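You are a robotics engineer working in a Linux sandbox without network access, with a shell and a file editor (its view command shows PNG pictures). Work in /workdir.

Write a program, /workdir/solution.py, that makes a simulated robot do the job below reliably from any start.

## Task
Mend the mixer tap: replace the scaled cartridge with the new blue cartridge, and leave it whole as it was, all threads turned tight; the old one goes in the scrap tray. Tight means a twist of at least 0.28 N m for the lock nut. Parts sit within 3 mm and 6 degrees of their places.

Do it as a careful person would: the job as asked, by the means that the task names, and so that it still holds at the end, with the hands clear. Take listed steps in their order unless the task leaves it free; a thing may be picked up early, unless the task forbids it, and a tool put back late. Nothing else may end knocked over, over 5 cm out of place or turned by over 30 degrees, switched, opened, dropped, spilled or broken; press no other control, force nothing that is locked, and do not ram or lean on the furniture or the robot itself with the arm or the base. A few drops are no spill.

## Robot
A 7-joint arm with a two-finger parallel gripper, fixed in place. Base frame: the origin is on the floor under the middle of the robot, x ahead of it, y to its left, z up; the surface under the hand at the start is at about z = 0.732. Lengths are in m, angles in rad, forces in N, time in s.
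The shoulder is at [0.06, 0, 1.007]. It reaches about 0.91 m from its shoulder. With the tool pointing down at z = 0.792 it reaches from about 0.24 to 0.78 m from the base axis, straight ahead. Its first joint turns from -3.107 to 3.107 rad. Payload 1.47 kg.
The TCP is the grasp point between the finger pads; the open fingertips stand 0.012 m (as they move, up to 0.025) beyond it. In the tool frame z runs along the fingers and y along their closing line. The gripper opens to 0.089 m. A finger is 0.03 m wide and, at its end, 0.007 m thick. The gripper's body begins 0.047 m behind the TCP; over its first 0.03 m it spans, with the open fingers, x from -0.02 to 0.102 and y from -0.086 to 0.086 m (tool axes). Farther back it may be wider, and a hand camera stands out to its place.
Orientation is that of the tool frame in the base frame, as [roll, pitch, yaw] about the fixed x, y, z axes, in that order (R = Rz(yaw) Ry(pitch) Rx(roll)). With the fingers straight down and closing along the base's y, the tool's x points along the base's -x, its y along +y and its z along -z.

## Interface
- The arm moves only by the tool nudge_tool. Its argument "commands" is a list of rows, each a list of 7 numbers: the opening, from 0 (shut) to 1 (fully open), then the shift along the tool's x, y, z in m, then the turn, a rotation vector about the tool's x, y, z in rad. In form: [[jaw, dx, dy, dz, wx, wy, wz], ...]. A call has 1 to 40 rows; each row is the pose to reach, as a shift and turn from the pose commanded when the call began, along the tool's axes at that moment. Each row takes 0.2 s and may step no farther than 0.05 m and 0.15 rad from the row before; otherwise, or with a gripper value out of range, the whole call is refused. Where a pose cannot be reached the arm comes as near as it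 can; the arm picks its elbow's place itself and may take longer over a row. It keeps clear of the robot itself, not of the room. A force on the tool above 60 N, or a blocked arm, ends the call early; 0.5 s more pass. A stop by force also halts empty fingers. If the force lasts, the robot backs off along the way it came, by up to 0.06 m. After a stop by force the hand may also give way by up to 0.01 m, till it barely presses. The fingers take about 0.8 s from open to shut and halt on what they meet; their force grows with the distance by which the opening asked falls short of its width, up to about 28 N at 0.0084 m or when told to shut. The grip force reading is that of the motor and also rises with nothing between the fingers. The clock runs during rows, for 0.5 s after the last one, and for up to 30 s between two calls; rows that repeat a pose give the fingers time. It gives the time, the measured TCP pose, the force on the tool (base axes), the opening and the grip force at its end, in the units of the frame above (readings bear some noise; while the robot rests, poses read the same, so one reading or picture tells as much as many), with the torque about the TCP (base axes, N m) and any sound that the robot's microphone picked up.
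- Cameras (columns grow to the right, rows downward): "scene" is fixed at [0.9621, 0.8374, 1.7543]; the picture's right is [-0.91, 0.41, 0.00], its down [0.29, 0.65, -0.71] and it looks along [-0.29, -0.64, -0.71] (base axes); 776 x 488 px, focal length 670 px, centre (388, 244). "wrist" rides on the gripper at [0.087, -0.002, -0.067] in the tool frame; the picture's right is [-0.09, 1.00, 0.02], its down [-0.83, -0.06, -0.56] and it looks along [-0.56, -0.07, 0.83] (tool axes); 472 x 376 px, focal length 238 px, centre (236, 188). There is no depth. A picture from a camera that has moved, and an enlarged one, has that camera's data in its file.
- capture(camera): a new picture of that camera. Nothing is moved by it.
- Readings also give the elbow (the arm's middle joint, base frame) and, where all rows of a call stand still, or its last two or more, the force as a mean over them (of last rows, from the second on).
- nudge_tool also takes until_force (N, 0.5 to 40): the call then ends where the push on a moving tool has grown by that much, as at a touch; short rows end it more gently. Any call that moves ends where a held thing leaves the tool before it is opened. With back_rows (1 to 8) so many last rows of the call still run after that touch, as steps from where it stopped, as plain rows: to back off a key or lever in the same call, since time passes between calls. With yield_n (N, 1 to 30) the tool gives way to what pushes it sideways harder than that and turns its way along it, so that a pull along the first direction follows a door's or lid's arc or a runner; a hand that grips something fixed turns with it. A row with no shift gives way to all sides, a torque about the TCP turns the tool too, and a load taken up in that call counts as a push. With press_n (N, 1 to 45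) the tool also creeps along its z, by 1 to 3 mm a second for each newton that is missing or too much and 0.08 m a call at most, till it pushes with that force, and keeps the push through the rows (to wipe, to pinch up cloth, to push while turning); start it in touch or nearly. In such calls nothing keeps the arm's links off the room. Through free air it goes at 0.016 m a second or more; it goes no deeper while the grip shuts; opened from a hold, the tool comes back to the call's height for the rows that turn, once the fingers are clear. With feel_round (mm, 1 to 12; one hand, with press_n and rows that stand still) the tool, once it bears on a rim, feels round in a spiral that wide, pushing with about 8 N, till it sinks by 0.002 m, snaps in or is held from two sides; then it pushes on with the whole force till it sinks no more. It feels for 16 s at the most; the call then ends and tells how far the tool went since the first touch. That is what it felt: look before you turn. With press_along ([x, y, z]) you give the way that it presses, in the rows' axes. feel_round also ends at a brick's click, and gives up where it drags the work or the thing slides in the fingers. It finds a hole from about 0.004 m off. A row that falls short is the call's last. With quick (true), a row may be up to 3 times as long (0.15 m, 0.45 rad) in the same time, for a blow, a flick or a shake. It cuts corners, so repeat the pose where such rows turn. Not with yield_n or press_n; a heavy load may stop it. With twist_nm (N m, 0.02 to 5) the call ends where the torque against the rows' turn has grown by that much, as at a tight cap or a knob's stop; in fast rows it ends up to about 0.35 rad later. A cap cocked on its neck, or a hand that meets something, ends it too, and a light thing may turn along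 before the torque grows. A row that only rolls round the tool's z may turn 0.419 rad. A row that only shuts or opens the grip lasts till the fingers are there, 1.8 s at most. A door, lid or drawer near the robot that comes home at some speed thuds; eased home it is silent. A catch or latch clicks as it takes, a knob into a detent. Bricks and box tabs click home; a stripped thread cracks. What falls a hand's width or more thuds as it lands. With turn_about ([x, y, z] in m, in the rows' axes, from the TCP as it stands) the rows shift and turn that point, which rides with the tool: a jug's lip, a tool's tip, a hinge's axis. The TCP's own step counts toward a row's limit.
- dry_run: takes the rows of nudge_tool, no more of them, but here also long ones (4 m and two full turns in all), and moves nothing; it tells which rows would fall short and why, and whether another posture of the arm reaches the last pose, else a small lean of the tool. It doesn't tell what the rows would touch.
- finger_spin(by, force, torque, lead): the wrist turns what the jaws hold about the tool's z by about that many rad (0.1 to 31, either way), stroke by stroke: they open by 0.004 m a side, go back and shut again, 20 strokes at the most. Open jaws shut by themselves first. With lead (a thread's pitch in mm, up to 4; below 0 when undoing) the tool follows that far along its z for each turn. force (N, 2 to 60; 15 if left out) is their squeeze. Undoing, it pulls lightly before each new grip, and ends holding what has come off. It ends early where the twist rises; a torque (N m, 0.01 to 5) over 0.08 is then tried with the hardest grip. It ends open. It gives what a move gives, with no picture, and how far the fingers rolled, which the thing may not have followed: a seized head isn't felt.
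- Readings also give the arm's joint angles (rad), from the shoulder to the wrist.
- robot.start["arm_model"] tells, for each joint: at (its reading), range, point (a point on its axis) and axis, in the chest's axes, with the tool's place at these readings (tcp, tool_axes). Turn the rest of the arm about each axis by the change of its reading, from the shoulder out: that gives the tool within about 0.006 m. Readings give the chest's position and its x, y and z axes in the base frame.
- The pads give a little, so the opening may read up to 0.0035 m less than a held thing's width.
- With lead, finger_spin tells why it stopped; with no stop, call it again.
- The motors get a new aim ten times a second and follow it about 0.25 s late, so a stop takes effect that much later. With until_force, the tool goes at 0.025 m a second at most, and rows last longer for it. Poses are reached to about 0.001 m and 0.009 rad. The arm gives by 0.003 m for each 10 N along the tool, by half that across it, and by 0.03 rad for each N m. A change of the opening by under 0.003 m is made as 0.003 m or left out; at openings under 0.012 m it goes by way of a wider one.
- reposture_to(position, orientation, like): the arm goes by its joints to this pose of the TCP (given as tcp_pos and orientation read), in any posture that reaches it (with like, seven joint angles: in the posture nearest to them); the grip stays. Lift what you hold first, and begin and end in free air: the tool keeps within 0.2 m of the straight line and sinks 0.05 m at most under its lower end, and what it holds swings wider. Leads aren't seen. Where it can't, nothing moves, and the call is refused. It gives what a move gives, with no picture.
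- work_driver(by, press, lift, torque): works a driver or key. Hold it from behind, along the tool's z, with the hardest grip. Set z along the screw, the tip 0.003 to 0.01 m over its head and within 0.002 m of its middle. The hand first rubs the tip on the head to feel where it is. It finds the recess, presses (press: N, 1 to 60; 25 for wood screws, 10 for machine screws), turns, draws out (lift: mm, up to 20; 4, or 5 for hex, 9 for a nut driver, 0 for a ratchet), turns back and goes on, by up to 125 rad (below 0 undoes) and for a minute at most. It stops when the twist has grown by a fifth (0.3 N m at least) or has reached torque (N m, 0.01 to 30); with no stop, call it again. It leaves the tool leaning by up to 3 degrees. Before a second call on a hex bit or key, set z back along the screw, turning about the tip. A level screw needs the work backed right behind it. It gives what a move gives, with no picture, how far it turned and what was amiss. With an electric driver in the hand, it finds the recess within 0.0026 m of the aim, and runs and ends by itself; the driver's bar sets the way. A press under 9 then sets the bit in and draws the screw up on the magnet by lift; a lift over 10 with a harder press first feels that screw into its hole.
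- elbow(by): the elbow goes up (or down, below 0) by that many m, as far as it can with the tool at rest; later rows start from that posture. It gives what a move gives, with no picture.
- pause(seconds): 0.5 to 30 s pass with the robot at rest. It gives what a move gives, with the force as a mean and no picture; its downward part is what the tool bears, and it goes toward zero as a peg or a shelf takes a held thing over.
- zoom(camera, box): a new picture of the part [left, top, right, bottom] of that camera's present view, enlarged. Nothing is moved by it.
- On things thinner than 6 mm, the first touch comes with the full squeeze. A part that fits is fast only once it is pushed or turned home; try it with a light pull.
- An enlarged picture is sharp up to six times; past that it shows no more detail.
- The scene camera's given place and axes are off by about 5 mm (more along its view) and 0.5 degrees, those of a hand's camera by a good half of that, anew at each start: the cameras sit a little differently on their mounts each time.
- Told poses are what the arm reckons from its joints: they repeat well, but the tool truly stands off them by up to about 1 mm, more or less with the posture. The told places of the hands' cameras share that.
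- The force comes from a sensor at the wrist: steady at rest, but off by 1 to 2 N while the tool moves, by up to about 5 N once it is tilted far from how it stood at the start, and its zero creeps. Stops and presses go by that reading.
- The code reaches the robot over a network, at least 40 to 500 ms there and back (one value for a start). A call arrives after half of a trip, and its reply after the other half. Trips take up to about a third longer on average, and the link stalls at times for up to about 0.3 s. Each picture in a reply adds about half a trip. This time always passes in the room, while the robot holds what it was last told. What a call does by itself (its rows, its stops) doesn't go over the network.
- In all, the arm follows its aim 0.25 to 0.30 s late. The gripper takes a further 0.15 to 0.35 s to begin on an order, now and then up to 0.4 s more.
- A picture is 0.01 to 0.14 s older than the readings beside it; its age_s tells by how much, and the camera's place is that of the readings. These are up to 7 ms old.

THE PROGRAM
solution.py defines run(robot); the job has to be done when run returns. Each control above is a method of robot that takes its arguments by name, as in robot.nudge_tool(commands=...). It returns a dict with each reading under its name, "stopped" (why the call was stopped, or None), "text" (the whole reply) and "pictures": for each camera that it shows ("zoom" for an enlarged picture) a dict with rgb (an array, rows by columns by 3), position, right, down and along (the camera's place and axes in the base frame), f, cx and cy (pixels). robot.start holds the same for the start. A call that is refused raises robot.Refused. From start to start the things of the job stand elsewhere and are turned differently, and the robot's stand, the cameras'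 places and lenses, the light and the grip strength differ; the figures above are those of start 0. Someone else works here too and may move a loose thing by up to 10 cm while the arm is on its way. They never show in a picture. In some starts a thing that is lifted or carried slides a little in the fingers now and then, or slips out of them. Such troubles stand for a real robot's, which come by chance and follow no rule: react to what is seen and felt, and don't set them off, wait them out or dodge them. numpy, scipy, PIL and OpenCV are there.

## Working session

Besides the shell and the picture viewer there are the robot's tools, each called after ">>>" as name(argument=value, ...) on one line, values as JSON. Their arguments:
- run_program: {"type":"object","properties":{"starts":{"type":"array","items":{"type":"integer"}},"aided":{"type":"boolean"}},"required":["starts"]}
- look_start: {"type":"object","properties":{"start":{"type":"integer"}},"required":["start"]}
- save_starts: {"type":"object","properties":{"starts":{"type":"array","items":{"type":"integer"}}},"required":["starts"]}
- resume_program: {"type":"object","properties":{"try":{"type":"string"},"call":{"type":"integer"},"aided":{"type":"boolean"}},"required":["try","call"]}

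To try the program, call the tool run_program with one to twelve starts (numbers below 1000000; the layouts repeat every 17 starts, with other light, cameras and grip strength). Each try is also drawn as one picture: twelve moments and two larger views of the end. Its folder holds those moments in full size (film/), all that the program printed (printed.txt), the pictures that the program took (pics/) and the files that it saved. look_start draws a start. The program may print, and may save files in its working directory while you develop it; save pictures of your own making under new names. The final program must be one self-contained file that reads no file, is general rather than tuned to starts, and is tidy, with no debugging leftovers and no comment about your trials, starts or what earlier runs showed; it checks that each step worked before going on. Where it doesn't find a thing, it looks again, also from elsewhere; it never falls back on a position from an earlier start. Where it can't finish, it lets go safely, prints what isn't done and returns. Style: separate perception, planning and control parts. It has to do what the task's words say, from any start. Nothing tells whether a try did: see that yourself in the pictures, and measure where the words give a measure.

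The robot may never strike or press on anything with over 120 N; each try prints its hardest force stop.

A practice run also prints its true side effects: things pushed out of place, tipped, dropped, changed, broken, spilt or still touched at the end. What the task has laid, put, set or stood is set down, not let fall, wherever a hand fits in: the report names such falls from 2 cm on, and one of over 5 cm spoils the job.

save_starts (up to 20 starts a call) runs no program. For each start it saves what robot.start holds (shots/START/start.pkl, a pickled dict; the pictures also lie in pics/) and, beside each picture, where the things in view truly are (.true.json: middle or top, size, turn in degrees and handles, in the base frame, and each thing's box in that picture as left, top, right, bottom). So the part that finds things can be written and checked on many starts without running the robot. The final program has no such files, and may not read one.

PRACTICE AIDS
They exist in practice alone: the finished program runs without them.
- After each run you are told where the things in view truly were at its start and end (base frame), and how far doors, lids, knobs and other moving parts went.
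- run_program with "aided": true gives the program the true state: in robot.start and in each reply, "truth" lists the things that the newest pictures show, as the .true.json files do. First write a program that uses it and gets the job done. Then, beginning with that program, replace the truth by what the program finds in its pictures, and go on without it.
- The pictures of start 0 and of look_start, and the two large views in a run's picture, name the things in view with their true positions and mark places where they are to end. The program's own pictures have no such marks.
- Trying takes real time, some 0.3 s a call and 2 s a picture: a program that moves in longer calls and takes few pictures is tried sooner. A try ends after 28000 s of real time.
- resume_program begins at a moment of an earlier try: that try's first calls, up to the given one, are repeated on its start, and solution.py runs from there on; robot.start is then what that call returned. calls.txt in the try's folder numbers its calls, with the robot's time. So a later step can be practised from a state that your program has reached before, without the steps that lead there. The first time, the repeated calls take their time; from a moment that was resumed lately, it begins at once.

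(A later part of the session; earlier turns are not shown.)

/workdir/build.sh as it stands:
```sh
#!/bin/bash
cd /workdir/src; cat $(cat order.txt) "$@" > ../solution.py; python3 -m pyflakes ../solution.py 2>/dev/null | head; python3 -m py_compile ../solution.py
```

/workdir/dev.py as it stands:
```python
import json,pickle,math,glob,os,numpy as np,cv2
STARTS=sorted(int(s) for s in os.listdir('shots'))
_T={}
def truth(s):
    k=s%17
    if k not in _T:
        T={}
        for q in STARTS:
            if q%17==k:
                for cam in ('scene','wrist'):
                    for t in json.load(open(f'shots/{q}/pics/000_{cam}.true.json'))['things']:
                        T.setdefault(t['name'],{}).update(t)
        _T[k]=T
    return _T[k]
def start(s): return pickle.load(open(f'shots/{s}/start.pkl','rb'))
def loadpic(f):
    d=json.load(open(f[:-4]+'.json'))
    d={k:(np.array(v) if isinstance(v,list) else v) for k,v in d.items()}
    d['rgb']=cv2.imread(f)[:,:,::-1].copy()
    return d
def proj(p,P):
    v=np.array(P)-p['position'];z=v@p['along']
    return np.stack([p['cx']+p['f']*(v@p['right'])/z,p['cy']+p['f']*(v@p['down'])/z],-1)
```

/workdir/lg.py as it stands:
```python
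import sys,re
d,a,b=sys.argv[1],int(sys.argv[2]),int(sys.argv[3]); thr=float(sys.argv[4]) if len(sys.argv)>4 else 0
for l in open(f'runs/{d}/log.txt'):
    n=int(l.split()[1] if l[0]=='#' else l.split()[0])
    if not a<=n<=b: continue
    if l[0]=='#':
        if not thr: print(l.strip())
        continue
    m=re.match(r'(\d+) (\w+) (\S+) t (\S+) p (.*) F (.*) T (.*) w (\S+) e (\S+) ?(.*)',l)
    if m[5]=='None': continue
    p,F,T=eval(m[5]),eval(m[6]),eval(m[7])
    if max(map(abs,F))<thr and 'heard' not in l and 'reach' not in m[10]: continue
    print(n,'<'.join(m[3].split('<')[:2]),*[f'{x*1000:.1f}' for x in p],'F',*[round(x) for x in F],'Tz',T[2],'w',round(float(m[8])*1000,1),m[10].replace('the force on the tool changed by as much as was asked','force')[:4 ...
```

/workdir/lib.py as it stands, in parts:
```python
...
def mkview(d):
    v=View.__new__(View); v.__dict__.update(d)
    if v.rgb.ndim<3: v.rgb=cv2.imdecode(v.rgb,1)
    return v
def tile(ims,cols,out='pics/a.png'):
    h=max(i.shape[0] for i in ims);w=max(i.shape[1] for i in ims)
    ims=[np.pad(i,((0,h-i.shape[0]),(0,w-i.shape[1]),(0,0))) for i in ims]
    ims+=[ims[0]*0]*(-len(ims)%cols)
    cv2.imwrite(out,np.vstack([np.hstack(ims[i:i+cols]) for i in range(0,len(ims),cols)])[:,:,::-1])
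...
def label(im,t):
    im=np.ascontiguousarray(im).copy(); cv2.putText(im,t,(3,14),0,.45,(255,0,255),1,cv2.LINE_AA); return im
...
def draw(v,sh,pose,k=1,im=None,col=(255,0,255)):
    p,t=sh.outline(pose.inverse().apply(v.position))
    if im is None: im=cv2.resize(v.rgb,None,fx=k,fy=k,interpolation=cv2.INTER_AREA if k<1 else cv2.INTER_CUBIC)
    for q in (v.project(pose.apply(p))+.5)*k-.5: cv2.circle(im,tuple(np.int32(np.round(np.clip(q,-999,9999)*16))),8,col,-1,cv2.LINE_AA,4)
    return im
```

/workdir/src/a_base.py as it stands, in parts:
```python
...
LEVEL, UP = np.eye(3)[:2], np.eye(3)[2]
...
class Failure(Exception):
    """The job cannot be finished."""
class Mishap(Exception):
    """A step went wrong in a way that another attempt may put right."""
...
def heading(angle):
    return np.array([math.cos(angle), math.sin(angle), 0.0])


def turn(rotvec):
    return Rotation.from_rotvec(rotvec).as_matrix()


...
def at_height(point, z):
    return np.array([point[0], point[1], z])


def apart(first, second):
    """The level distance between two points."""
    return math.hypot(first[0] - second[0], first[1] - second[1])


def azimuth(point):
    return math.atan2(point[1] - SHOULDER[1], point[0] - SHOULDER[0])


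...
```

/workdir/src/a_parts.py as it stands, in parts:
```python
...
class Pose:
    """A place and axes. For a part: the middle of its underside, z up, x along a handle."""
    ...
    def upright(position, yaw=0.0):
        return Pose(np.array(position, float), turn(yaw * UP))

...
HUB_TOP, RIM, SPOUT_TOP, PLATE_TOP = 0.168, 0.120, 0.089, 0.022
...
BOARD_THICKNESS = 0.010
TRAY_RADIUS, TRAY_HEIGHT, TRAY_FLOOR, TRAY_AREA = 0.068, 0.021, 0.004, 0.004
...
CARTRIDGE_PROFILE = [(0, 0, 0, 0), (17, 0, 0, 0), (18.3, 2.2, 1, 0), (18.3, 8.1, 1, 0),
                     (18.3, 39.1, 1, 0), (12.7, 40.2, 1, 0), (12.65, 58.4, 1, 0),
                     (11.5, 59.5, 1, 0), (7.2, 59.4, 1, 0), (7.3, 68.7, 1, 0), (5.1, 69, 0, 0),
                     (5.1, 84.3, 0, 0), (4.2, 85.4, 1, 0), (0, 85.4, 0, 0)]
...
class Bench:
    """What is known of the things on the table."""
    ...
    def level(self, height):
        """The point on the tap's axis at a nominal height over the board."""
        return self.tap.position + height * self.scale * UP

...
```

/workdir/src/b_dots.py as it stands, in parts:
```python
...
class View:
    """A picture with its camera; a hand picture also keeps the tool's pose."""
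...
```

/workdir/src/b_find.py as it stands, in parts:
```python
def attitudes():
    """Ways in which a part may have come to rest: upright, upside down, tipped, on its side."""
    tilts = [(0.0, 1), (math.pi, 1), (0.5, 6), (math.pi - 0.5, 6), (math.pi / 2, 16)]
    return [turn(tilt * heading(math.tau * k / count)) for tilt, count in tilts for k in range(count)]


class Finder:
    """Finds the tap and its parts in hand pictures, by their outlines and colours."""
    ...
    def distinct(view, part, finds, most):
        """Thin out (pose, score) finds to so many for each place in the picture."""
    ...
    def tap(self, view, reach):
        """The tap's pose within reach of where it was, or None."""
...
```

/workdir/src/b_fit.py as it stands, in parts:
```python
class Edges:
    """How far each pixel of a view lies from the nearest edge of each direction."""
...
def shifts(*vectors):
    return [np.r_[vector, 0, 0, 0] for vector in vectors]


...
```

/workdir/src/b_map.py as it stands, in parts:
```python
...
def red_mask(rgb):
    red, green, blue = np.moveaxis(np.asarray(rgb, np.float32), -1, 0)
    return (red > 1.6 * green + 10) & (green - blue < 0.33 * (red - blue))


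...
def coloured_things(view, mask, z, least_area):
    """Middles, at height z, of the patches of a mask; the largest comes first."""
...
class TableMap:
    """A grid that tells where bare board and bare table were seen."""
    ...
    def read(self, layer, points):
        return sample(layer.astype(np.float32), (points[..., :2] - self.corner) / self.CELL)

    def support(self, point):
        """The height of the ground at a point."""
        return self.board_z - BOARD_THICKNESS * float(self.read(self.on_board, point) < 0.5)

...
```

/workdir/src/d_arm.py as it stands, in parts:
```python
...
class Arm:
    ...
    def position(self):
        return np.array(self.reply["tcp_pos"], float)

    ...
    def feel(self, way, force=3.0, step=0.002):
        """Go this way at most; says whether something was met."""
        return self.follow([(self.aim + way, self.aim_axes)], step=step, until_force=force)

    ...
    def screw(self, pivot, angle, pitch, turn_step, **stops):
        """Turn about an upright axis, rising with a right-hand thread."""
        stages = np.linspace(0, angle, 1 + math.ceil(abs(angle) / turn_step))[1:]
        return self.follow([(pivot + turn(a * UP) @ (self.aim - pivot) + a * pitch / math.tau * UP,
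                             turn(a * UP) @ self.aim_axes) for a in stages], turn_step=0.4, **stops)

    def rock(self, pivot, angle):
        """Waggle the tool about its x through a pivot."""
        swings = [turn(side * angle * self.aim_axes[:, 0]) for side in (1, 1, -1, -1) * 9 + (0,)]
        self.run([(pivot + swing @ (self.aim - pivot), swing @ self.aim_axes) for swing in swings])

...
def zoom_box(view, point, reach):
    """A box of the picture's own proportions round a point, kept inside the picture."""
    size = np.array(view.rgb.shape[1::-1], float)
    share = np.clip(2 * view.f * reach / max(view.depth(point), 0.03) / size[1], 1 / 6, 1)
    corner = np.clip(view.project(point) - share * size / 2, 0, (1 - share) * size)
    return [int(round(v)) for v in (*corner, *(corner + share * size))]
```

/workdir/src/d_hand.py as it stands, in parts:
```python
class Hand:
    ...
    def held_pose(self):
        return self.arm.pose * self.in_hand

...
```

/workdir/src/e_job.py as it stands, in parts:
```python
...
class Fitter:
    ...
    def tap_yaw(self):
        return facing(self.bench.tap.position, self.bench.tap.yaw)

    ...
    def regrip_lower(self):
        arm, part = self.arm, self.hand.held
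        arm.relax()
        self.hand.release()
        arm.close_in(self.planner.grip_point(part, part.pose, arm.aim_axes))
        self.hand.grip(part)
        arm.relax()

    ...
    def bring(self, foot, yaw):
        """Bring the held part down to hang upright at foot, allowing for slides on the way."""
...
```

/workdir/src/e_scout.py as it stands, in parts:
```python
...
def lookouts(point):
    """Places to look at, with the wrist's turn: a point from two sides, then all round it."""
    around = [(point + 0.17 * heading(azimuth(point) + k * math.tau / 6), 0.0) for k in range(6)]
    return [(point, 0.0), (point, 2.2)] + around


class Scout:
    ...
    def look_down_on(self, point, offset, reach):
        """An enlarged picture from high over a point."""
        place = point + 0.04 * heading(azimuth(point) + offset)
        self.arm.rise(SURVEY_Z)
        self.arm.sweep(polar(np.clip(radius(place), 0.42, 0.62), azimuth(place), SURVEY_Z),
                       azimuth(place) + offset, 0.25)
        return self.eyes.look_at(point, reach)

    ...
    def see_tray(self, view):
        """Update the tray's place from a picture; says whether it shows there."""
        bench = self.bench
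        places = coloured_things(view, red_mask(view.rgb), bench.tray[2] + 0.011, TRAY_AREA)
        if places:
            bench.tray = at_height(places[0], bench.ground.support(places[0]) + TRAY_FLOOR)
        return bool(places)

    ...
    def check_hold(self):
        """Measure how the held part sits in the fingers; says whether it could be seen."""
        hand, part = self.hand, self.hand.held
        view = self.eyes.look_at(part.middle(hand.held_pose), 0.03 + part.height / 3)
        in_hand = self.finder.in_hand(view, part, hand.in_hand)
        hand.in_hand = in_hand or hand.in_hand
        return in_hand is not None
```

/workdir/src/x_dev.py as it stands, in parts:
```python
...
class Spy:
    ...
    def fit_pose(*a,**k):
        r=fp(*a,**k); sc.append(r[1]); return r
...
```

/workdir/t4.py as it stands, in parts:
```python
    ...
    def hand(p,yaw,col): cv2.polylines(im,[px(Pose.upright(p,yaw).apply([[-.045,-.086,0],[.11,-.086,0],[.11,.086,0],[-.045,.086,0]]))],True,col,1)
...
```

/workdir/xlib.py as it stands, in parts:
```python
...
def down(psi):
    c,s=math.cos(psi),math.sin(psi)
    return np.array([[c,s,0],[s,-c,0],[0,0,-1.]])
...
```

```bash
cd /workdir && grep '^#' runs/030_start207/log.txt | grep -v in_hand | cut -c1-170; cat runs/030_start207/printed.txt | tail -30
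```

```text
# 30 tap  591.7 123.6 736.9 tilt 0.0 yaw 84.6 sc 61 68 
# 36 candidates new cartridge 599.9 419.9 738.1 tilt 0.5 yaw -9.5 sc 62 62 46 29 TRUE [0.601, 0.42, 0.78] tilt 0
# 40 any_way_up new cartridge 599.9 419.0 735.5 tilt 0.3 yaw -9.5 sc 60 60 27 TRUE [0.601, 0.42, 0.78] tilt 0
# 40 STATE 0
# 43 tap  591.7 123.5 736.9 tilt 0.0 yaw 84.7 sc 59 63 
# 71 resting lever 671.9 299.8 736.9 tilt 0.1 yaw 70.6 sc 70 TRUE [0.684, 0.333, 0.75] tilt 0
# 71 STATE 1
# 75 tap  591.7 123.6 736.9 tilt 0.0 yaw 84.5 sc 58 76 
# 103 resting dome 720.2 94.9 737.1 tilt 0.3 yaw 8.2 sc 81 TRUE [0.72, 0.095, 0.748] tilt 0
# 103 STATE 2
# 107 tap  591.5 123.7 736.9 tilt 0.0 yaw 84.6 sc 60 60 
# 181 resting nut 516.6 287.1 737.2 tilt 0.2 yaw -89.3 sc 81 TRUE [0.517, 0.286, 0.747] tilt 0
# 181 STATE 3
# 184 tap  590.9 122.3 736.9 tilt 0.0 yaw 84.3 sc 62 71 
# 276 approach old cartridge [0. 0.]
# 286 resting old cartridge 637.0 -51.4 741.0 tilt 0.2 yaw -4.8 sc 73 TRUE [0.637, -0.052, 0.784] tilt 0
# 290 resting old cartridge 636.7 -51.5 741.0 tilt 0.2 yaw -4.8 sc 72 TRUE [0.637, -0.052, 0.784] tilt 0
# 290 STATE 4
# 290 approach new cartridge [0. 0.]
# 293 resting new cartridge 600.1 419.7 735.5 tilt 0.3 yaw -9.5 sc 69 TRUE [0.601, 0.42, 0.78] tilt 0
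# 296 resting new cartridge 600.0 419.4 735.5 tilt 0.3 yaw -9.5 sc 64 TRUE [0.601, 0.42, 0.78] tilt 0
# 298 resting new cartridge 600.5 420.1 736.8 tilt 0.3 yaw -9.5 sc 72 TRUE [0.601, 0.42, 0.78] tilt 0
# 306 tap  591.2 124.1 736.9 tilt 0.0 yaw 70.7 sc 58 67 
# 313 CONTACT new cartridge [-0.4887 -0.7085 40.9782] 0.4047
# 341 TOP new cartridge 5.1685
# 354 TOP new cartridge 5.3685
# 359 TOP new cartridge 5.2685
# 379 TOP new cartridge 0.7685
# 379 STATE 5
# 379 approach nut [0. 0.]
# 383 resting nut 516.9 286.7 737.2 tilt 0.2 yaw -89.1 sc 73 TRUE [0.517, 0.286, 0.747] tilt 0
# 386 resting nut 517.2 286.9 737.3 tilt 0.2 yaw -89.5 sc 85 TRUE [0.517, 0.286, 0.747] tilt 0
# 388 resting nut 517.3 287.1 737.5 tilt 0.2 yaw -89.7 sc 86 TRUE [0.517, 0.286, 0.747] tilt 0
# 395 tap  590.5 123.8 736.9 tilt 0.0 yaw 70.1 sc 52 61 
# 405 CONTACT nut [-0.6806  0.1991  7.8189] 0.1292
# 435 TWIST 0.66
# 442 TOP nut 0.7351
# 442 STATE 6
# 442 approach dome [0. 0.]
# 447 resting dome 720.0 94.9 737.1 tilt 0.3 yaw 8.2 sc 77 TRUE [0.72, 0.095, 0.748] tilt 0
# 450 resting dome 720.1 95.3 737.1 tilt 0.2 yaw 8.2 sc 82 TRUE [0.72, 0.095, 0.748] tilt 0
# 452 resting dome 720.2 95.2 737.0 tilt 0.2 yaw 8.2 sc 79 TRUE [0.72, 0.095, 0.748] tilt 0
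# 460 tap  590.5 123.5 736.9 tilt 0.0 yaw 70.1 sc 62 75 
# 467 CONTACT dome [0.3976 0.3791 1.2621] 0.3751
# 482 TOP dome 1.4298
# 498 TOP dome 0.2298
# 498 STATE 7
# 498 approach lever [45.  0.]
# 503 resting lever 671.6 299.7 736.9 tilt 0.1 yaw 70.8 sc 80 TRUE [0.684, 0.333, 0.75] tilt 0
# 506 resting lever 671.9 299.8 737.0 tilt 0.2 yaw 70.7 sc 75 TRUE [0.684, 0.333, 0.75] tilt 0
# 508 resting lever 671.8 300.1 737.1 tilt 0.2 yaw 70.5 sc 79 TRUE [0.684, 0.333, 0.75] tilt 0
# 517 tap  590.8 123.7 736.9 tilt 0.0 yaw 70.1 sc 53 22 
# 524 CONTACT lever [ 0.089  -0.0722  1.1724] 0.1503
# 535 TOP lever -0.1
# 538 tap  590.8 123.0 736.9 tilt 0.0 yaw 70.1 sc 60 72 
# 542 resting old cartridge 636.9 -51.6 741.0 tilt 0.2 yaw -4.8 sc 67 TRUE [0.637, -0.052, 0.784] tilt 0
The tap is mended.
```

```bash
cd /workdir && cat >> lib.py <<'EOF'
def unplain(x,bench=None):
    if isinstance(x,tuple) and x and isinstance(x[0],str):
        if x[0]=='View': return mkview(dict(x[1]))
        if x[0]=='Pose': return Pose(x[1].copy(),x[2].copy())
        if x[0]=='Part': return next(p for p in bench.parts if p.name==x[1])
    if isinstance(x,list): return [unplain(y,bench) for y in x]
    return x
def mkbench(b,R):
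    g=TableMap.__new__(TableMap); g.__dict__.update(R['ground'])
    be=Bench(unplain(b['tap']),b['scale'],g); be.tray=b['tray']
    for p,(pose,se,a,t) in zip(be.parts,b['parts']): p.pose,p.seated,p.astray,p.turned=unplain(pose),se,a,t
    return be
_RC={}
def load(d):
    if d not in _RC: _RC[d]=pickle.load(open(f'{_D}/runs/{d}/rec.pkl','rb'))
    return _RC[d]
def calls(d,fn=None,ns=None):
    R=load(d)
    for r in R['rec']:
        if (fn is None or r['fn']==fn) and (ns is None or r['n'] in ns):
            be=mkbench(r['bench'],R); yield r['n'],be,unplain(r['args'],be),unplain(r['res'],be)
def show(p): return 'None' if p is None else '%.1f %.1f %.1f tilt %.1f yaw %.1f'%(*p.position*1000,math.degrees(p.tilt),math.degrees(p.yaw))
EOF
cat > u1.py <<'EOF'
from lib import *
ims=[]
for n,be,a,res in calls('030_start0',ns=[36,40]):
    F=Finder(be); sh=F.shapes[be.new]
    vs=a[0] if isinstance(a[0],list) else [a[0]]
    true=Pose.upright([.6415,.2915,.7422])
    p,s=fit_pose([Edges(v) for v in vs],sh,true,shifts(*.001*np.eye(3)))
    print(n,show(p),s)
    for v in vs: ims+=[draw(v,sh,p),draw(v,sh,res[0] if isinstance(res,list) else res)]
tile(ims[::2]+ims[1::2],3)
EOF
OMP_NUM_THREADS=1 python3 u1.py; ls runs/030_start0/pics | head -40
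```

```text
36 642.1 291.6 744.6 tilt 0.0 yaw 0.0 0.5272004663933028
40 641.5 290.8 741.1 tilt 0.0 yaw 0.0 0.5202200091686061
000_scene.json
000_scene.png
000_wrist.json
000_wrist.png
004_wrist.json
004_wrist.png
007_wrist.json
007_wrist.png
009_wrist.json
009_wrist.png
013_zoom.json
013_zoom.png
016_zoom.json
016_zoom.png
018_zoom.json
018_zoom.png
021_zoom.json
021_zoom.png
024_zoom.json
024_zoom.png
026_zoom.json
026_zoom.png
029_zoom.json
029_zoom.png
039_zoom.json
039_zoom.png
043_zoom.json
043_zoom.png
047_zoom.json
047_zoom.png
050_zoom.json
050_zoom.png
053_zoom.json
053_zoom.png
056_zoom.json
056_zoom.png
066_zoom.json
066_zoom.png
075_zoom.json
075_zoom.png
```

View /workdir/pics/a.png

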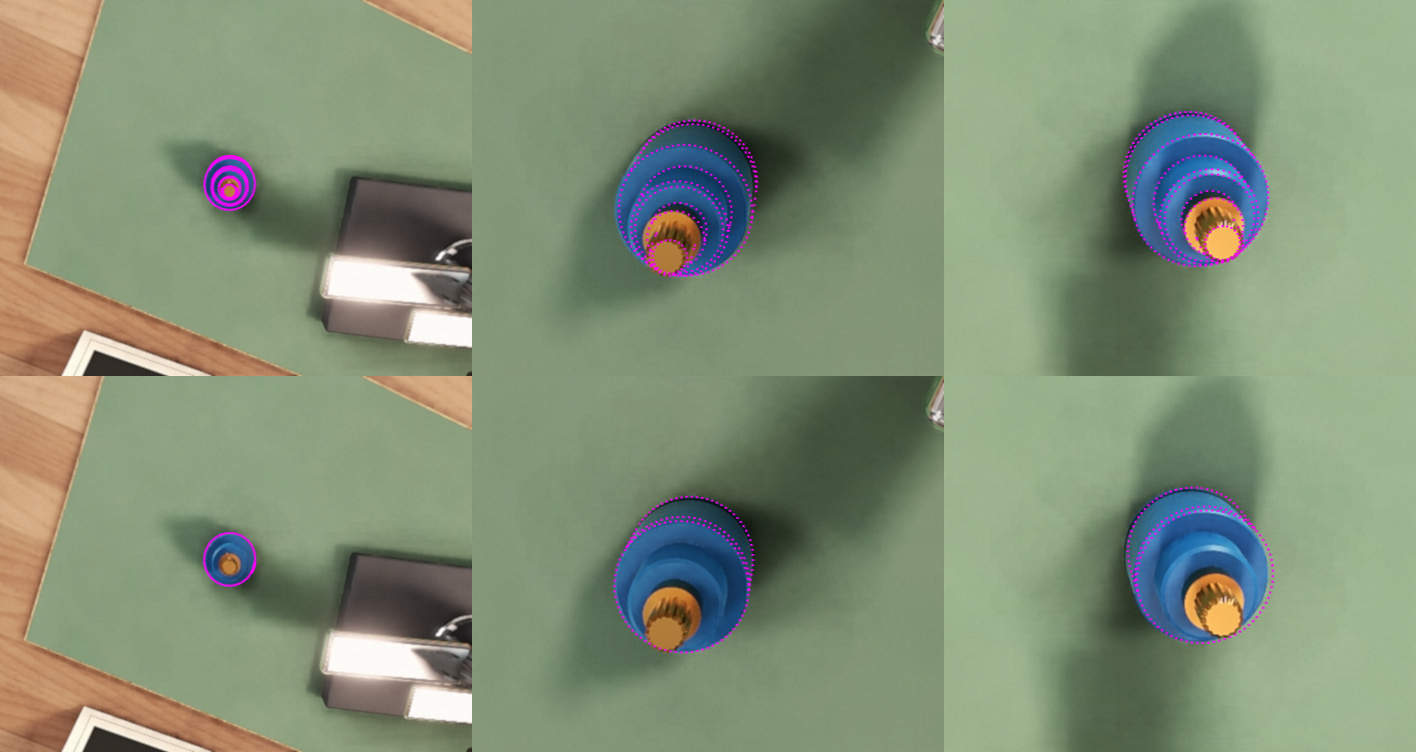

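```bash
cd /workdir && grep -n 'find_tray' runs/030_start0/log.txt | grep zoom | cut -c1-100; sed -n 1,3p runs/030_start0/calls.txt; grep -n zoom runs/030_start0/calls.txt | sed -n '8,12p' | cut -c1-120; python3 lg.py 030_start207 184 275 | cut -c1-130
```

```text
34:33 zoom look_at<look_down_on<find_tray<explore t None p None F None T None w None e 0 
260:218 zoom look_at<look_down_on<find_tray<scrap t None p None F None T None w None e 0 
277:231 zoom look_at<look_down_on<find_tray<scrapped t None p None F None T None w None e 0 
1 5.5 s nudge_tool
2 7.4 s nudge_tool
3 7.7 s capture
30:30 55.9 s zoom
33:33 62.8 s zoom
36:36 69.7 s zoom
38:38 77.5 s zoom
40:40 84.0 s zoom
# 184 tap  590.9 122.3 736.9 tilt 0.0 yaw 84.3 sc 62 71
185 sweep<travel 591.0 121.2 944.3 F 0 0 0 Tz 0.0 w 59.5 
186 set_opening<reach_into_tap 590.8 121.6 944.0 F 0 0 0 Tz 0.01 w 42.7 
187 close_in<reach_into_tap 591.6 122.5 891.0 F 0 0 0 Tz 0.0 w 42.7 
188 close_in<reach_into_tap 589.8 122.0 884.5 F 0 0 0 Tz 0.01 w 42.7 
189 set_opening<grip 590.3 121.9 884.8 F 1 -1 0 Tz 0.01 w 24.7 
# 190 in_hand old cartridge 1.7 -0.6 73.4 tilt 179.1 yaw -0.1 sc 39 39 39 39
191 slide<draw_off 590.3 121.9 884.8 F 2 0 -4 Tz -0.03 w 24.7 
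192 slide<draw_off 590.5 122.1 884.9 F -2 -1 -9 Tz 0.04 w 24.7 
193 screw<draw_off 592.5 122.8 888.2 F -1 0 -6 Tz 0.25 w 24.7 
# 194 in_hand old cartridge 1.3 -0.6 73.2 tilt 179.5 yaw -0.1 sc 42 42 42 42
# 195 in_hand old cartridge 1.1 -1.1 73.1 tilt 179.3 yaw -0.1 sc 43 43 43 43
196 slide<draw_off 591.4 122.1 888.0 F 1 0 -10 Tz 0.03 w 24.7 
197 screw<draw_off 592.3 122.5 891.1 F -1 0 -4 Tz -0.26 w 24.7 
# 198 in_hand old cartridge 1.2 -0.9 73.4 tilt 179.3 yaw -0.1 sc 47 47 47 47
# 199 in_hand old cartridge 1.3 -0.9 73.4 tilt 179.3 yaw -0.1 sc 47 47 47 41
200 slide<draw_off 591.9 122.5 891.1 F 2 0 -7 Tz -0.12 w 24.7 
201 screw<draw_off 591.1 122.7 893.3 F -1 0 -5 Tz 0.24 w 24.7 
# 202 in_hand old cartridge 1.4 -1.0 73.4 tilt 179.1 yaw -0.1 sc 44 44 44 44
# 203 in_hand old cartridge 1.2 -0.7 73.4 tilt 179.5 yaw -0.1 sc 47 47 46 36
204 slide<draw_off 590.8 122.6 893.4 F 0 0 -10 Tz 0.05 w 24.7 
205 screw<draw_off 592.5 122.3 895.5 F -1 0 -6 Tz -0.22 w 24.7 
# 206 in_hand old cartridge 1.3 -1.0 73.3 tilt 179.2 yaw -0.1 sc 46 46 46 44
# 207 in_hand old cartridge 1.3 -0.9 73.3 tilt 179.3 yaw -0.1 sc 48 48 46 41
208 slide<draw_off 591.6 122.5 895.5 F 2 0 -9 Tz -0.14 w 24.7 
209 screw<draw_off 591.1 122.8 898.4 F -2 -1 -4 Tz 0.22 w 24.7 
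# 210 in_hand old cartridge 1.3 -0.9 72.9 tilt 179.5 yaw -0.1 sc 44 44 44 44
# 211 in_hand old cartridge 1.4 -0.7 73.4 tilt 179.2 yaw -0.1 sc 45 45 45 45
212 slide<draw_off 591.0 122.8 898.4 F 0 0 -8 Tz 0.18 w 24.7 
213 screw<draw_off 591.6 122.5 901.0 F -1 0 -4 Tz -0.27 w 24.7 
# 214 in_hand old cartridge 1.2 -1.1 73.3 tilt 179.2 yaw -0.1 sc 45 45 45 43
# 215 in_hand old cartridge 1.3 -0.7 73.4 tilt 179.4 yaw -0.1 sc 45 45 45 45
216 slide<draw_off 591.3 122.5 901.1 F 3 0 -7 Tz -0.14 w 24.7 
217 screw<draw_off 590.5 122.8 902.8 F 0 0 -6 Tz 0.23 w 24.7 
# 218 in_hand old cartridge 1.5 -0.6 73.5 tilt 179.2 yaw -0.1 sc 46 46 45 45
# 219 in_hand old cartridge 1.2 -0.9 73.4 tilt 179.3 yaw -0.1 sc 46 46 46 44
220 slide<draw_off 590.2 122.7 902.8 F 0 0 -10 Tz 0.12 w 24.7 
221 screw<draw_off 590.9 121.8 905.6 F -1 0 -6 Tz -0.26 w 24.7 
# 222 in_hand old cartridge 0.8 -0.5 73.0 tilt 179.6 yaw -0.1 sc 49 49 49 49
# 223 in_hand old cartridge 0.7 -0.6 73.2 tilt 179.7 yaw -0.1 sc 48 48 48 48
224 slide<draw_off 590.2 121.8 905.8 F 1 0 -9 Tz -0.13 w 24.7 
225 screw<draw_off 590.3 122.4 905.9 F -1 1 -11 Tz 0.12 w 24.7 
# 226 in_hand old cartridge 0.8 -0.6 73.1 tilt 179.7 yaw -0.1 sc 49 49 49 46
# 227 in_hand old cartridge 1.4 -0.9 73.1 tilt 179.3 yaw -0.1 sc 48 48 48 32
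228 screw<draw_off 590.8 122.2 906.1 F 0 0 -10 Tz -0.11 w 24.7 
# 229 in_hand old cartridge 0.7 -0.5 73.1 tilt 179.7 yaw -0.1 sc 48 48 48 48
# 230 in_hand old cartridge 1.0 -0.9 73.2 tilt 179.5 yaw -0.1 sc 49 49 49 49
231 rock<draw_off 590.2 122.4 909.0 F -1 0 -1 Tz 0.02 w 24.7 
# 232 in_hand old cartridge 1.2 -1.1 73.1 tilt 179.2 yaw -0.1 sc 49 49 49 47
# 233 in_hand old cartridge 1.3 -1.3 73.2 tilt 179.0 yaw -0.1 sc 48 48 48 47
234 slide<draw_off 590.2 122.4 909.0 F 1 1 -7 Tz 0.03 w 24.7 
235 screw<draw_off 590.3 122.7 911.3 F -1 0 -3 Tz 0.25 w 24.7 
# 236 in_hand old cartridge 1.6 -0.8 73.4 tilt 179.1 yaw -0.2 sc 50 50 50 38
# 237 in_hand old cartridge 1.3 -0.6 73.3 tilt 179.5 yaw -0.2 sc 48 48 48 41
238 slide<draw_off 590.2 122.7 911.3 F 1 0 -7 Tz 0.16 w 24.7 
239 screw<draw_off 590.3 122.8 913.5 F 0 0 -4 Tz -0.23 w 24.7 
# 240 in_hand old cartridge 1.6 -1.2 73.4 tilt 178.8 yaw -0.2 sc 50 49 49 49
# 241 in_hand old cartridge 1.5 -0.6 73.3 tilt 179.3 yaw -0.2 sc 46 46 45 45
242 slide<draw_off 590.2 122.8 913.5 F 1 0 -8 Tz -0.18 w 24.7 
243 screw<draw_off 590.2 122.8 915.9 F -1 0 -4 Tz 0.23 w 24.7 
# 244 in_hand old cartridge 1.4 -0.7 73.5 tilt 179.2 yaw -0.2 sc 49 49 49 48
# 245 in_hand old cartridge 1.2 -0.8 73.4 tilt 179.4 yaw -0.2 sc 48 48 48 46
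246 slide<draw_off 590.1 122.8 915.9 F 1 0 -8 Tz 0.14 w 24.7 
247 screw<draw_off 590.7 122.1 918.6 F -1 0 -3 Tz -0.21 w 24.7 
# 248 in_hand old cartridge 1.7 -1.1 73.5 tilt 178.7 yaw -0.2 sc 49 48 48 48
# 249 in_hand old cartridge -1.2 -0.8 72.7 tilt 178.1 yaw -0.1 sc 48 48 48 48
250 slide<draw_off 590.3 122.1 918.6 F 3 0 -6 Tz -0.17 w 24.7 
251 slide<draw_off 589.7 122.6 919.3 F 0 0 -12 Tz -0.1 w 24.7 
252 screw<draw_off 591.2 122.4 920.2 F -1 0 -11 Tz 0.0 w 24.7 
# 253 in_hand old cartridge 0.3 -0.4 72.9 tilt 179.3 yaw -0.1 sc 49 49 49 48
# 254 in_hand old cartridge 0.5 -0.5 73.2 tilt 179.6 yaw -0.1 sc 54
255 screw<draw_off 591.3 122.6 920.3 F 0 0 -12 Tz -0.02 w 24.7 
# 256 in_hand old cartridge 2.2 -1.1 73.5 tilt 178.4 yaw -0.1 sc 49 49 49 48
# 257 in_hand old cartridge 2.1 -1.2 73.5 tilt 178.5 yaw -0.1 sc 49 49 49 48
258 screw<draw_off 590.9 122.6 920.0 F 0 0 -13 Tz 0.01 w 24.7 
# 259 in_hand old cartridge 0.7 -0.5 73.2 tilt 179.8 yaw -0.1 sc 51 51 49 47
# 260 in_hand old cartridge 0.7 -0.5 73.2 tilt 179.8 yaw -0.1 sc 55
261 rock<draw_off 591.0 123.1 924.1 F 0 0 -3 Tz -0.01 w 24.7 
# 262 in_hand old cartridge 1.1 -0.5 73.4 tilt 179.6 yaw -0.1 sc 60
# 263 in_hand old cartridge 1.1 -0.5 73.3 tilt 179.6 yaw -0.1 sc 58
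264 slide<draw_off 591.0 123.1 924.1 F 1 0 -7 Tz 0.0 w 24.7 
265 screw<draw_off 590.6 122.7 926.8 F 0 0 -1 Tz 0.01 w 24.7 
# 266 in_hand old cartridge 1.0 -0.4 73.3 tilt 179.8 yaw -0.1 sc 56
# 267 in_hand old cartridge 0.9 -0.6 73.2 tilt 179.7 yaw -0.1 sc 54
268 slide<draw_off 590.9 122.8 929.1 F 0 0 -1 Tz 0.01 w 24.7 
269 slide<draw_off 590.8 122.9 931.4 F 0 0 -1 Tz 0.0 w 24.7 
270 slide<draw_off 590.3 122.7 933.7 F 0 0 -1 Tz 0.01 w 24.7 
271 slide<draw_off 590.4 122.6 936.3 F 0 0 -2 Tz 0.0 w 24.7 
272 rise<take 590.6 123.6 951.9 F 0 0 -1 Tz 0.01 w 24.7 
# 273 in_hand old cartridge 1.1 -0.5 73.2 tilt 179.7 yaw -0.1 sc 58
274 rise<look_down_on 590.6 123.2 1070.1 F 0 0 -2 Tz 0.0 w 24.7 
275 sweep<look_down_on 663.4 -57.0 1070.9 F 0 0 -1 Tz 0.0 w 24.7 
```

```bash
cd /workdir && cat >> lib.py <<'EOF'
def picfile(d,n):
    import glob
    ns=[int(l.split()[0]) for l in open(f'{_D}/runs/{d}/calls.txt') if l.split()[-1] in('zoom','capture')]
    fs=sorted((f for f in glob.glob(f'{_D}/runs/{d}/pics/*.png') if '/000_' not in f),key=lambda f:int(os.path.basename(f).split('_')[0]))
    return fs[ns.index(n)-len(ns)]
def pic(d,n): return cv2.imread(picfile(d,n))[:,:,::-1].copy()
EOF
cat > u2.py <<'EOF'
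from lib import *
import json
ims=[]
for d,ns in (('030_start0',[33,218,231]),('030_start207',[33,276,289])):
  for n in ns:
    im=pic(d,n); m=red_mask(im); e=m^ndimage.binary_erosion(m); im[e]=(255,0,255); ims.append(label(im,f'{d} {n}'))
tile(ims,3)
for s in (0,):
  for t in json.load(open(f'shots/{s}/pics/000_scene.true.json')):
    if 'tray' in str(t): print(t)
EOF
OMP_NUM_THREADS=1 python3 u2.py; ls runs/030_start0/pics | wc -l; grep -c -E 'zoom|capture' runs/030_start0/calls.txt
```

```text
164
80
```

View /workdir/pics/a.png

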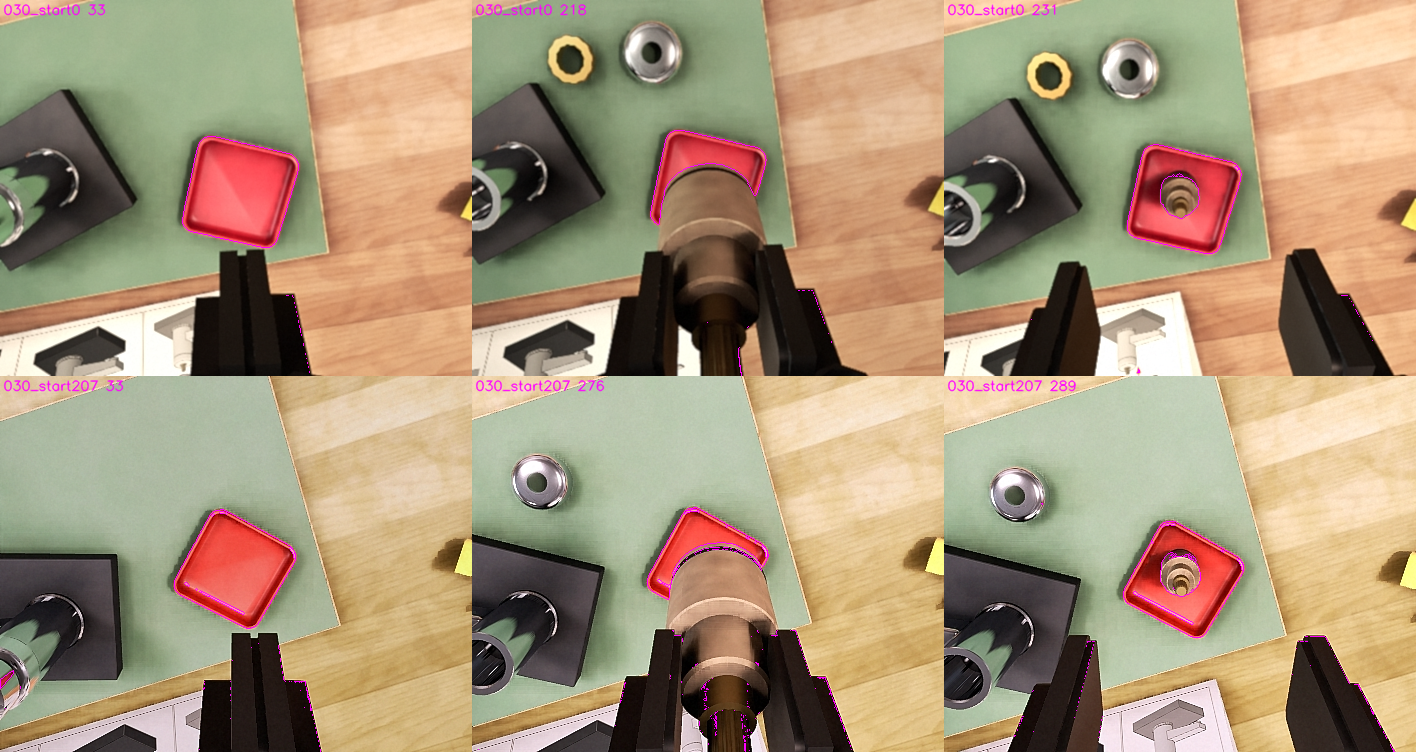

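```bash
cd /workdir && cat > rep.py <<'EOF'
def rep(f,a,b,n=1):
    p='/workdir/src/'+f+'.py'; s=open(p).read()
    assert s.count(a)==n,(f,a,s.count(a))
    open(p,'w').write(s.replace(a,b))
EOF
cat > e.py <<'EOF'
from rep import rep
rep('a_parts','''    def others(self, part):''','''    def lowest(self, part, pose):
        """The height of a part's lowest point at a pose."""
        section = np.array(part.profile)[:, :2] * self.scale / 1000
        return pose.position[2] + (section @ [-math.sin(pose.tilt), math.cos(pose.tilt)]).min()

    def others(self, part):''')
rep('b_find','''        if part is bench.lever:
            turned = (''','''        if bench.lowest(part, pose) < bench.tap.position[2] - 2 * BOARD_THICKNESS:
            return pose, 0.0
        if part is bench.lever:
            turned = (''')
rep('b_find','''        guesses = [Pose.upright(at_height(centre, bench.level(top)[2]))
                   for top in (PLATE_TOP, SPOUT_TOP, RIM + 0.01)]
        for axes in attitudes():
''','''        guesses = [Pose.upright(at_height(centre, bench.level(top)[2]))
                   for top in (-BOARD_THICKNESS / 2, PLATE_TOP, SPOUT_TOP, RIM + 0.01)]
        for axes in attitudes(part)[1:]:
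''')
rep('b_find','''        rough = sorted(rough, key=lambda found: -found[1] - 0.08 * (found[0].tilt < 0.1))
        rough = self.distinct(view, part, rough, 3)[:15]
''','''        rough[3:] = sorted(rough[3:], key=lambda found: -found[1] - 0.08 * (found[0].tilt < 0.1))
        rough = self.distinct(view, part, rough, 3)[:16]
''')
rep('b_find','''def attitudes():
    """Ways in which a part may have come to rest: upright, upside down, tipped, on its side."""
    tilts = [(0.0, 1), (math.pi, 1), (0.5, 6), (math.pi - 0.5, 6), (math.pi / 2, 16)]
''','''def attitudes(part):
    """Ways in which a part may have come to rest: upright, tipped, on its side, upside down."""
    tilts = [(0.0, 1), (0.5, 6), (math.pi / 2, 16)]
    if part.profile is not CARTRIDGE_PROFILE:
        tilts += [(math.pi - 0.5, 6), (math.pi, 1)]
''')
rep('b_find','for axes in attitudes() if','for axes in attitudes(part) if')
rep('e_scout','''    def look_down_on(self, point, offset, reach):
        """An enlarged picture from high over a point."""
        place = point + 0.04 * heading(azimuth(point) + offset)''','''    def look_down_on(self, point, offset, reach, ahead=0.04):
        """An enlarged picture from high over a point, with the TCP so far ahead of it."""
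        place = point + ahead * heading(azimuth(point) + offset)''')
rep('e_scout','''    def see_tray(self, view):
        """Update the tray's place from a picture; says whether it shows there."""
        bench = self.bench
        places = coloured_things(view, red_mask(view.rgb), bench.tray[2] + 0.011, TRAY_AREA)
        if places:
            bench.tray = at_height(places[0], bench.ground.support(places[0]) + TRAY_FLOOR)
        return bool(places)

    def find_tray(self):
        for near, offset in lookouts(self.bench.tray):
            if not self.see_tray(self.look_down_on(near, offset, 0.19)):
                continue
            if (apart(self.bench.tray, near) < 0.04
                    or self.see_tray(self.look_down_on(self.bench.tray, 0.0, 0.19))):
                return
        raise Failure("the scrap tray was not found")
''','''    def find_tray(self):
        """Find the tray, and measure it from where neither the hand nor its load hides it."""
        bench = self.bench
        for near, offset in lookouts(bench.tray):
            for _ in range(4):
                view = self.look_down_on(near, offset, 0.25, ahead=-0.08)
                places = coloured_things(view, red_mask(view.rgb), near[2] + 0.014, TRAY_AREA)
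                if not places:
                    break
                bench.tray = at_height(places[0], bench.ground.support(places[0]) + TRAY_FLOOR)
                if apart(bench.tray, near) < 0.012:
                    return
                near = bench.tray
        raise Failure("the scrap tray was not found")
''')
rep('d_arm','''            goal = self.aim + at_height(side, way * min(step, left + 0.002))
''','''            spare = 0.0005 * (force_limit + 2 + way * load)
            goal = self.aim + at_height(side, way * min(step, left + 0.002, spare))
''')
rep('d_arm','''    def rock(self, pivot, angle):
        """Waggle the tool about its x through a pivot."""
        swings = [turn(side * angle * self.aim_axes[:, 0]) for side in (1, 1, -1, -1) * 9 + (0,)]
''','''    def waggle(self, pivot, rotvec, sides):
        """Turn the tool to and fro about a pivot, and end as it began."""
        swings = [turn(side * rotvec) for side in (*sides, 0)]
''')
rep('d_arm','''
    def overlook_at(self, point, reach):
        box = zoom_box(self.scene, point, reach)
        return View(self.robot.zoom(camera="scene", box=box)["pictures"]["zoom"])
''','')
rep('e_job','''        stuck, side = 0, 1
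        while stuck < 7:
            self.scout.check_hold()
            height''','''        stuck, side = 0, 1
        self.scout.check_hold()
        while stuck < 7:
            height''')
rep('e_job','''                self.regrip_lower()
                continue
            if stuck % 3 == 2 or part is self.bench.lever:
                arm.rock(arm.aim - 0.05 * UP, 0.025)
            else:
                side = 1 if arm.yaw < self.tap_yaw() - 0.2 else -1
                arm.screw(arm.aim, 0.45 * side, 0.0, 0.1)
''','''                self.regrip_lower()
            elif stuck % 2 or part is self.bench.lever:
                arm.waggle(arm.aim - 0.05 * UP, 0.025 * arm.aim_axes[:, 0], (1, 1, -1, -1) * 9)
            else:
                side = -side
                arm.waggle(arm.aim, 0.12 * side * UP, (1, 1, 0, -1, -1, 0) * 2)
''')
rep('e_job','''            raise Mishap(f"the {part.name} found no ground")
''','''            raise Mishap(f"the {part.name} found no ground")
''')
rep('e_job','''        self.bring(spot + 0.01 * UP, lambda: yaw)
        if not arm.feel(-0.028 * UP):
            raise Mishap(f"the {part.name} found no ground")
''','''        self.bring(spot + 0.026 * UP, lambda: yaw)
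        if not arm.feel(-0.044 * UP) or self.hand.held_pose.position[2] > spot[2] + 0.013:
            raise Mishap(f"the {part.name} found no level ground")
''')
EOF
python3 e.py && ./build.sh x_dev.py
```

```text
(no output)
```

>>> run_program(starts=[0,200,202,205,208,211], aided=true)

```text
start 0: the program ran to its end; ended at 878 s after 496 calls; force stops 0; side effects: none; picture: runs/031_start0/film.png
truly, at the start (base frame, m): blue cartridge middle [0.641, 0.292, 0.785], turned -80.0 degrees; cover dome middle [0.646, 0.092, 0.873], turned -165.0 degrees; tap lever middle [0.637, 0.126, 0.899], turned -165.0 degrees; scrap tray top [0.588, -0.082, 0.746], turned 64.0 degrees; mixer tap leaflet middle [0.377, 0.151, 0.865], turned 91.0 degrees
truly, at the end (base frame, m): cover dome middle [0.647, 0.093, 0.873], turned -97.0 degrees; tap lever middle [0.638, 0.127, 0.899], turned -165.0 degrees; scaled cartridge middle [0.589, -0.081, 0.788], turned 93.0 degrees; scrap tray top [0.588, -0.082, 0.746], turned 64.0 degrees; scrap tray middle [0.588, -0.082, 0.752], turned 64.0 degrees; mixer tap leaflet middle [0.377, 0.151, 0.865], turned 91.0 degrees; mixer tap middle [0.638, 0.124, 0.802], turned -165.0 degrees; green work board middle [0.647, 0.132, 0.737], turned 89.0 degrees
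164 mishap: a part slipped out of the fingers nut
The tap is mended.

start 200: the program ran to its end; ended at 723 s after 513 calls; force stops 0; side effects: none; picture: runs/031_start200/film.png
truly, at the start (base frame, m): blue cartridge middle [0.145, 0.644, 0.771], turned -44.0 degrees; cover dome middle [0.44, 0.545, 0.857], turned -137.0 degrees; tap lever middle [0.417, 0.57, 0.883], turned -137.0 degrees; scrap tray top [0.576, 0.423, 0.733], turned -99.0 degrees; mixer tap leaflet middle [0.328, 0.328, 0.853], turned 145.0 degrees; scrap tray middle [0.576, 0.423, 0.74], turned -99.0 degrees; mixer tap middle [0.418, 0.568, 0.788], turned -137.0 degrees
truly, at the end (base frame, m): cover dome middle [0.441, 0.545, 0.857], turned -106.0 degrees; tap lever middle [0.417, 0.57, 0.883], turned -136.0 degrees; scaled cartridge middle [0.576, 0.422, 0.775], turned 130.0 degrees; scrap tray top [0.576, 0.423, 0.733], turned -99.0 degrees; mixer tap leaflet middle [0.328, 0.328, 0.853], turned 145.0 degrees; scrap tray middle [0.576, 0.423, 0.74], turned -99.0 degrees; mixer tap middle [0.419, 0.568, 0.788], turned -136.0 degrees; green work board middle [0.435, 0.597, 0.725], turned 145.0 degrees
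165 mishap: a part slipped out of the fingers nut
280 mishap: a part slipped out of the fingers new cartridge
The tap is mended.

start 202: the program ran to its end; ended at 713 s after 466 calls; force stops 0; side effects: none; picture: runs/031_start202/film.png
truly, at the start (base frame, m): blue cartridge middle [0.609, 0.338, 0.789], turned 94.0 degrees; cover dome middle [0.603, 0.093, 0.868], turned -166.0 degrees; tap lever middle [0.595, 0.124, 0.891], turned -166.0 degrees; scrap tray top [0.546, -0.115, 0.754], turned -81.0 degrees
truly, at the end (base frame, m): cover dome middle [0.609, 0.092, 0.868], turned -154.0 degrees; tap lever middle [0.6, 0.122, 0.891], turned -163.0 degrees; scaled cartridge middle [0.546, -0.117, 0.793], turned 68.0 degrees; scrap tray top [0.546, -0.115, 0.754], turned -81.0 degrees; scrap tray middle [0.546, -0.115, 0.761], turned -81.0 degrees; mixer tap leaflet middle [0.372, 0.147, 0.873], turned 92.0 degrees; mixer tap middle [0.6, 0.12, 0.804], turned -163.0 degrees; green work board middle [0.632, 0.098, 0.745], turned 89.0 degrees
The tap is mended.

start 205: the program ran to its end; ended at 737 s after 527 calls; force stops 0; side effects: none; picture: runs/031_start205/film.png
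truly, at the start (base frame, m): blue cartridge middle [0.234, 0.689, 0.78], turned -26.0 degrees; cover dome middle [0.372, 0.545, 0.861], turned -129.0 degrees; tap lever middle [0.346, 0.565, 0.885], turned -129.0 degrees; scrap tray top [0.476, 0.398, 0.745], turned 138.0 degrees; mixer tap leaflet middle [0.219, 0.372, 0.863], turned 143.0 degrees
truly, at the end (base frame, m): cover dome middle [0.379, 0.552, 0.861], turned -120.0 degrees; tap lever middle [0.353, 0.571, 0.885], turned -126.0 degrees; scaled cartridge middle [0.476, 0.401, 0.784], turned 132.0 degrees; scrap tray top [0.476, 0.399, 0.745], turned 138.0 degrees; mixer tap leaflet middle [0.219, 0.372, 0.863], turned 143.0 degrees; scrap tray middle [0.476, 0.399, 0.752], turned 138.0 degrees; mixer tap middle [0.355, 0.569, 0.796], turned -126.0 degrees; green work board middle [0.359, 0.593, 0.736], turned 143.0 degrees
408 mishap: the arm was stopped on its way 
The tap is mended.

start 208: the program ran to its end; ended at 735 s after 460 calls; force stops 0; side effects: none; picture: runs/031_start208/film.png
truly, at the start (base frame, m): blue cartridge middle [0.291, 0.612, 0.785], turned 106.0 degrees; cover dome middle [0.446, 0.447, 0.864], turned -147.0 degrees; tap lever middle [0.429, 0.473, 0.887], turned -147.0 degrees; scrap tray top [0.545, 0.249, 0.751], turned -84.0 degrees; face cloth middle [0.653, -0.064, 0.756], its own corners [[0.607, -0.097, 0.74], [0.569, 0.002, 0.756], [0.603, 0.049, 0.766], [0.671, -0.193, 0.74]], 29% lying open; scrap tray middle [0.545, 0.249, 0.757], turned -84.0 degrees
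truly, at the end (base frame, m): cover dome middle [0.45, 0.448, 0.864], turned -160.0 degrees; tap lever middle [0.431, 0.474, 0.887], turned -143.0 degrees; scaled cartridge middle [0.544, 0.249, 0.789], turned 117.0 degrees; scrap tray top [0.545, 0.25, 0.751], turned -84.0 degrees; scrap tray middle [0.545, 0.25, 0.757], turned -84.0 degrees; mixer tap middle [0.433, 0.472, 0.8], turned -145.0 degrees; mixer tap leaflet middle [0.206, 0.385, 0.87], turned 124.0 degrees; green work board middle [0.472, 0.467, 0.742], turned 124.0 degrees
405 mishap: the lever is not where it was 
The tap is mended.

start 211: the program ran to its end; ended at 948 s after 615 calls; force stops 0; side effects: none; picture: runs/031_start211/film.png
truly, at the start (base frame, m): blue cartridge middle [0.044, 0.658, 0.79], turned -124.0 degrees; cover dome middle [0.34, 0.57, 0.874], turned -128.0 degrees; tap lever middle [0.314, 0.591, 0.899], turned -128.0 degrees; scrap tray top [0.441, 0.428, 0.752], turned 29.0 degrees; scrap tray middle [0.441, 0.428, 0.759], turned 29.0 degrees; mixer tap leaflet middle [0.164, 0.379, 0.871], turned 146.0 degrees; mixer tap middle [0.316, 0.59, 0.806], turned -128.0 degrees; green work board middle [0.317, 0.613, 0.744], turned 147.0 degrees
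truly, at the end (base frame, m): cover dome middle [0.341, 0.572, 0.874], turned -105.0 degrees; tap lever middle [0.314, 0.593, 0.899], turned -127.0 degrees; scaled cartridge middle [0.44, 0.428, 0.793], turned 145.0 degrees; scrap tray middle [0.441, 0.429, 0.759], turned 29.0 degrees; mixer tap leaflet middle [0.164, 0.379, 0.871], turned 146.0 degrees; mixer tap middle [0.316, 0.592, 0.806], turned -128.0 degrees; green work board middle [0.317, 0.614, 0.744], turned 147.0 degrees
485 mishap: the arm was stopped on its way 
The tap is mended.
```

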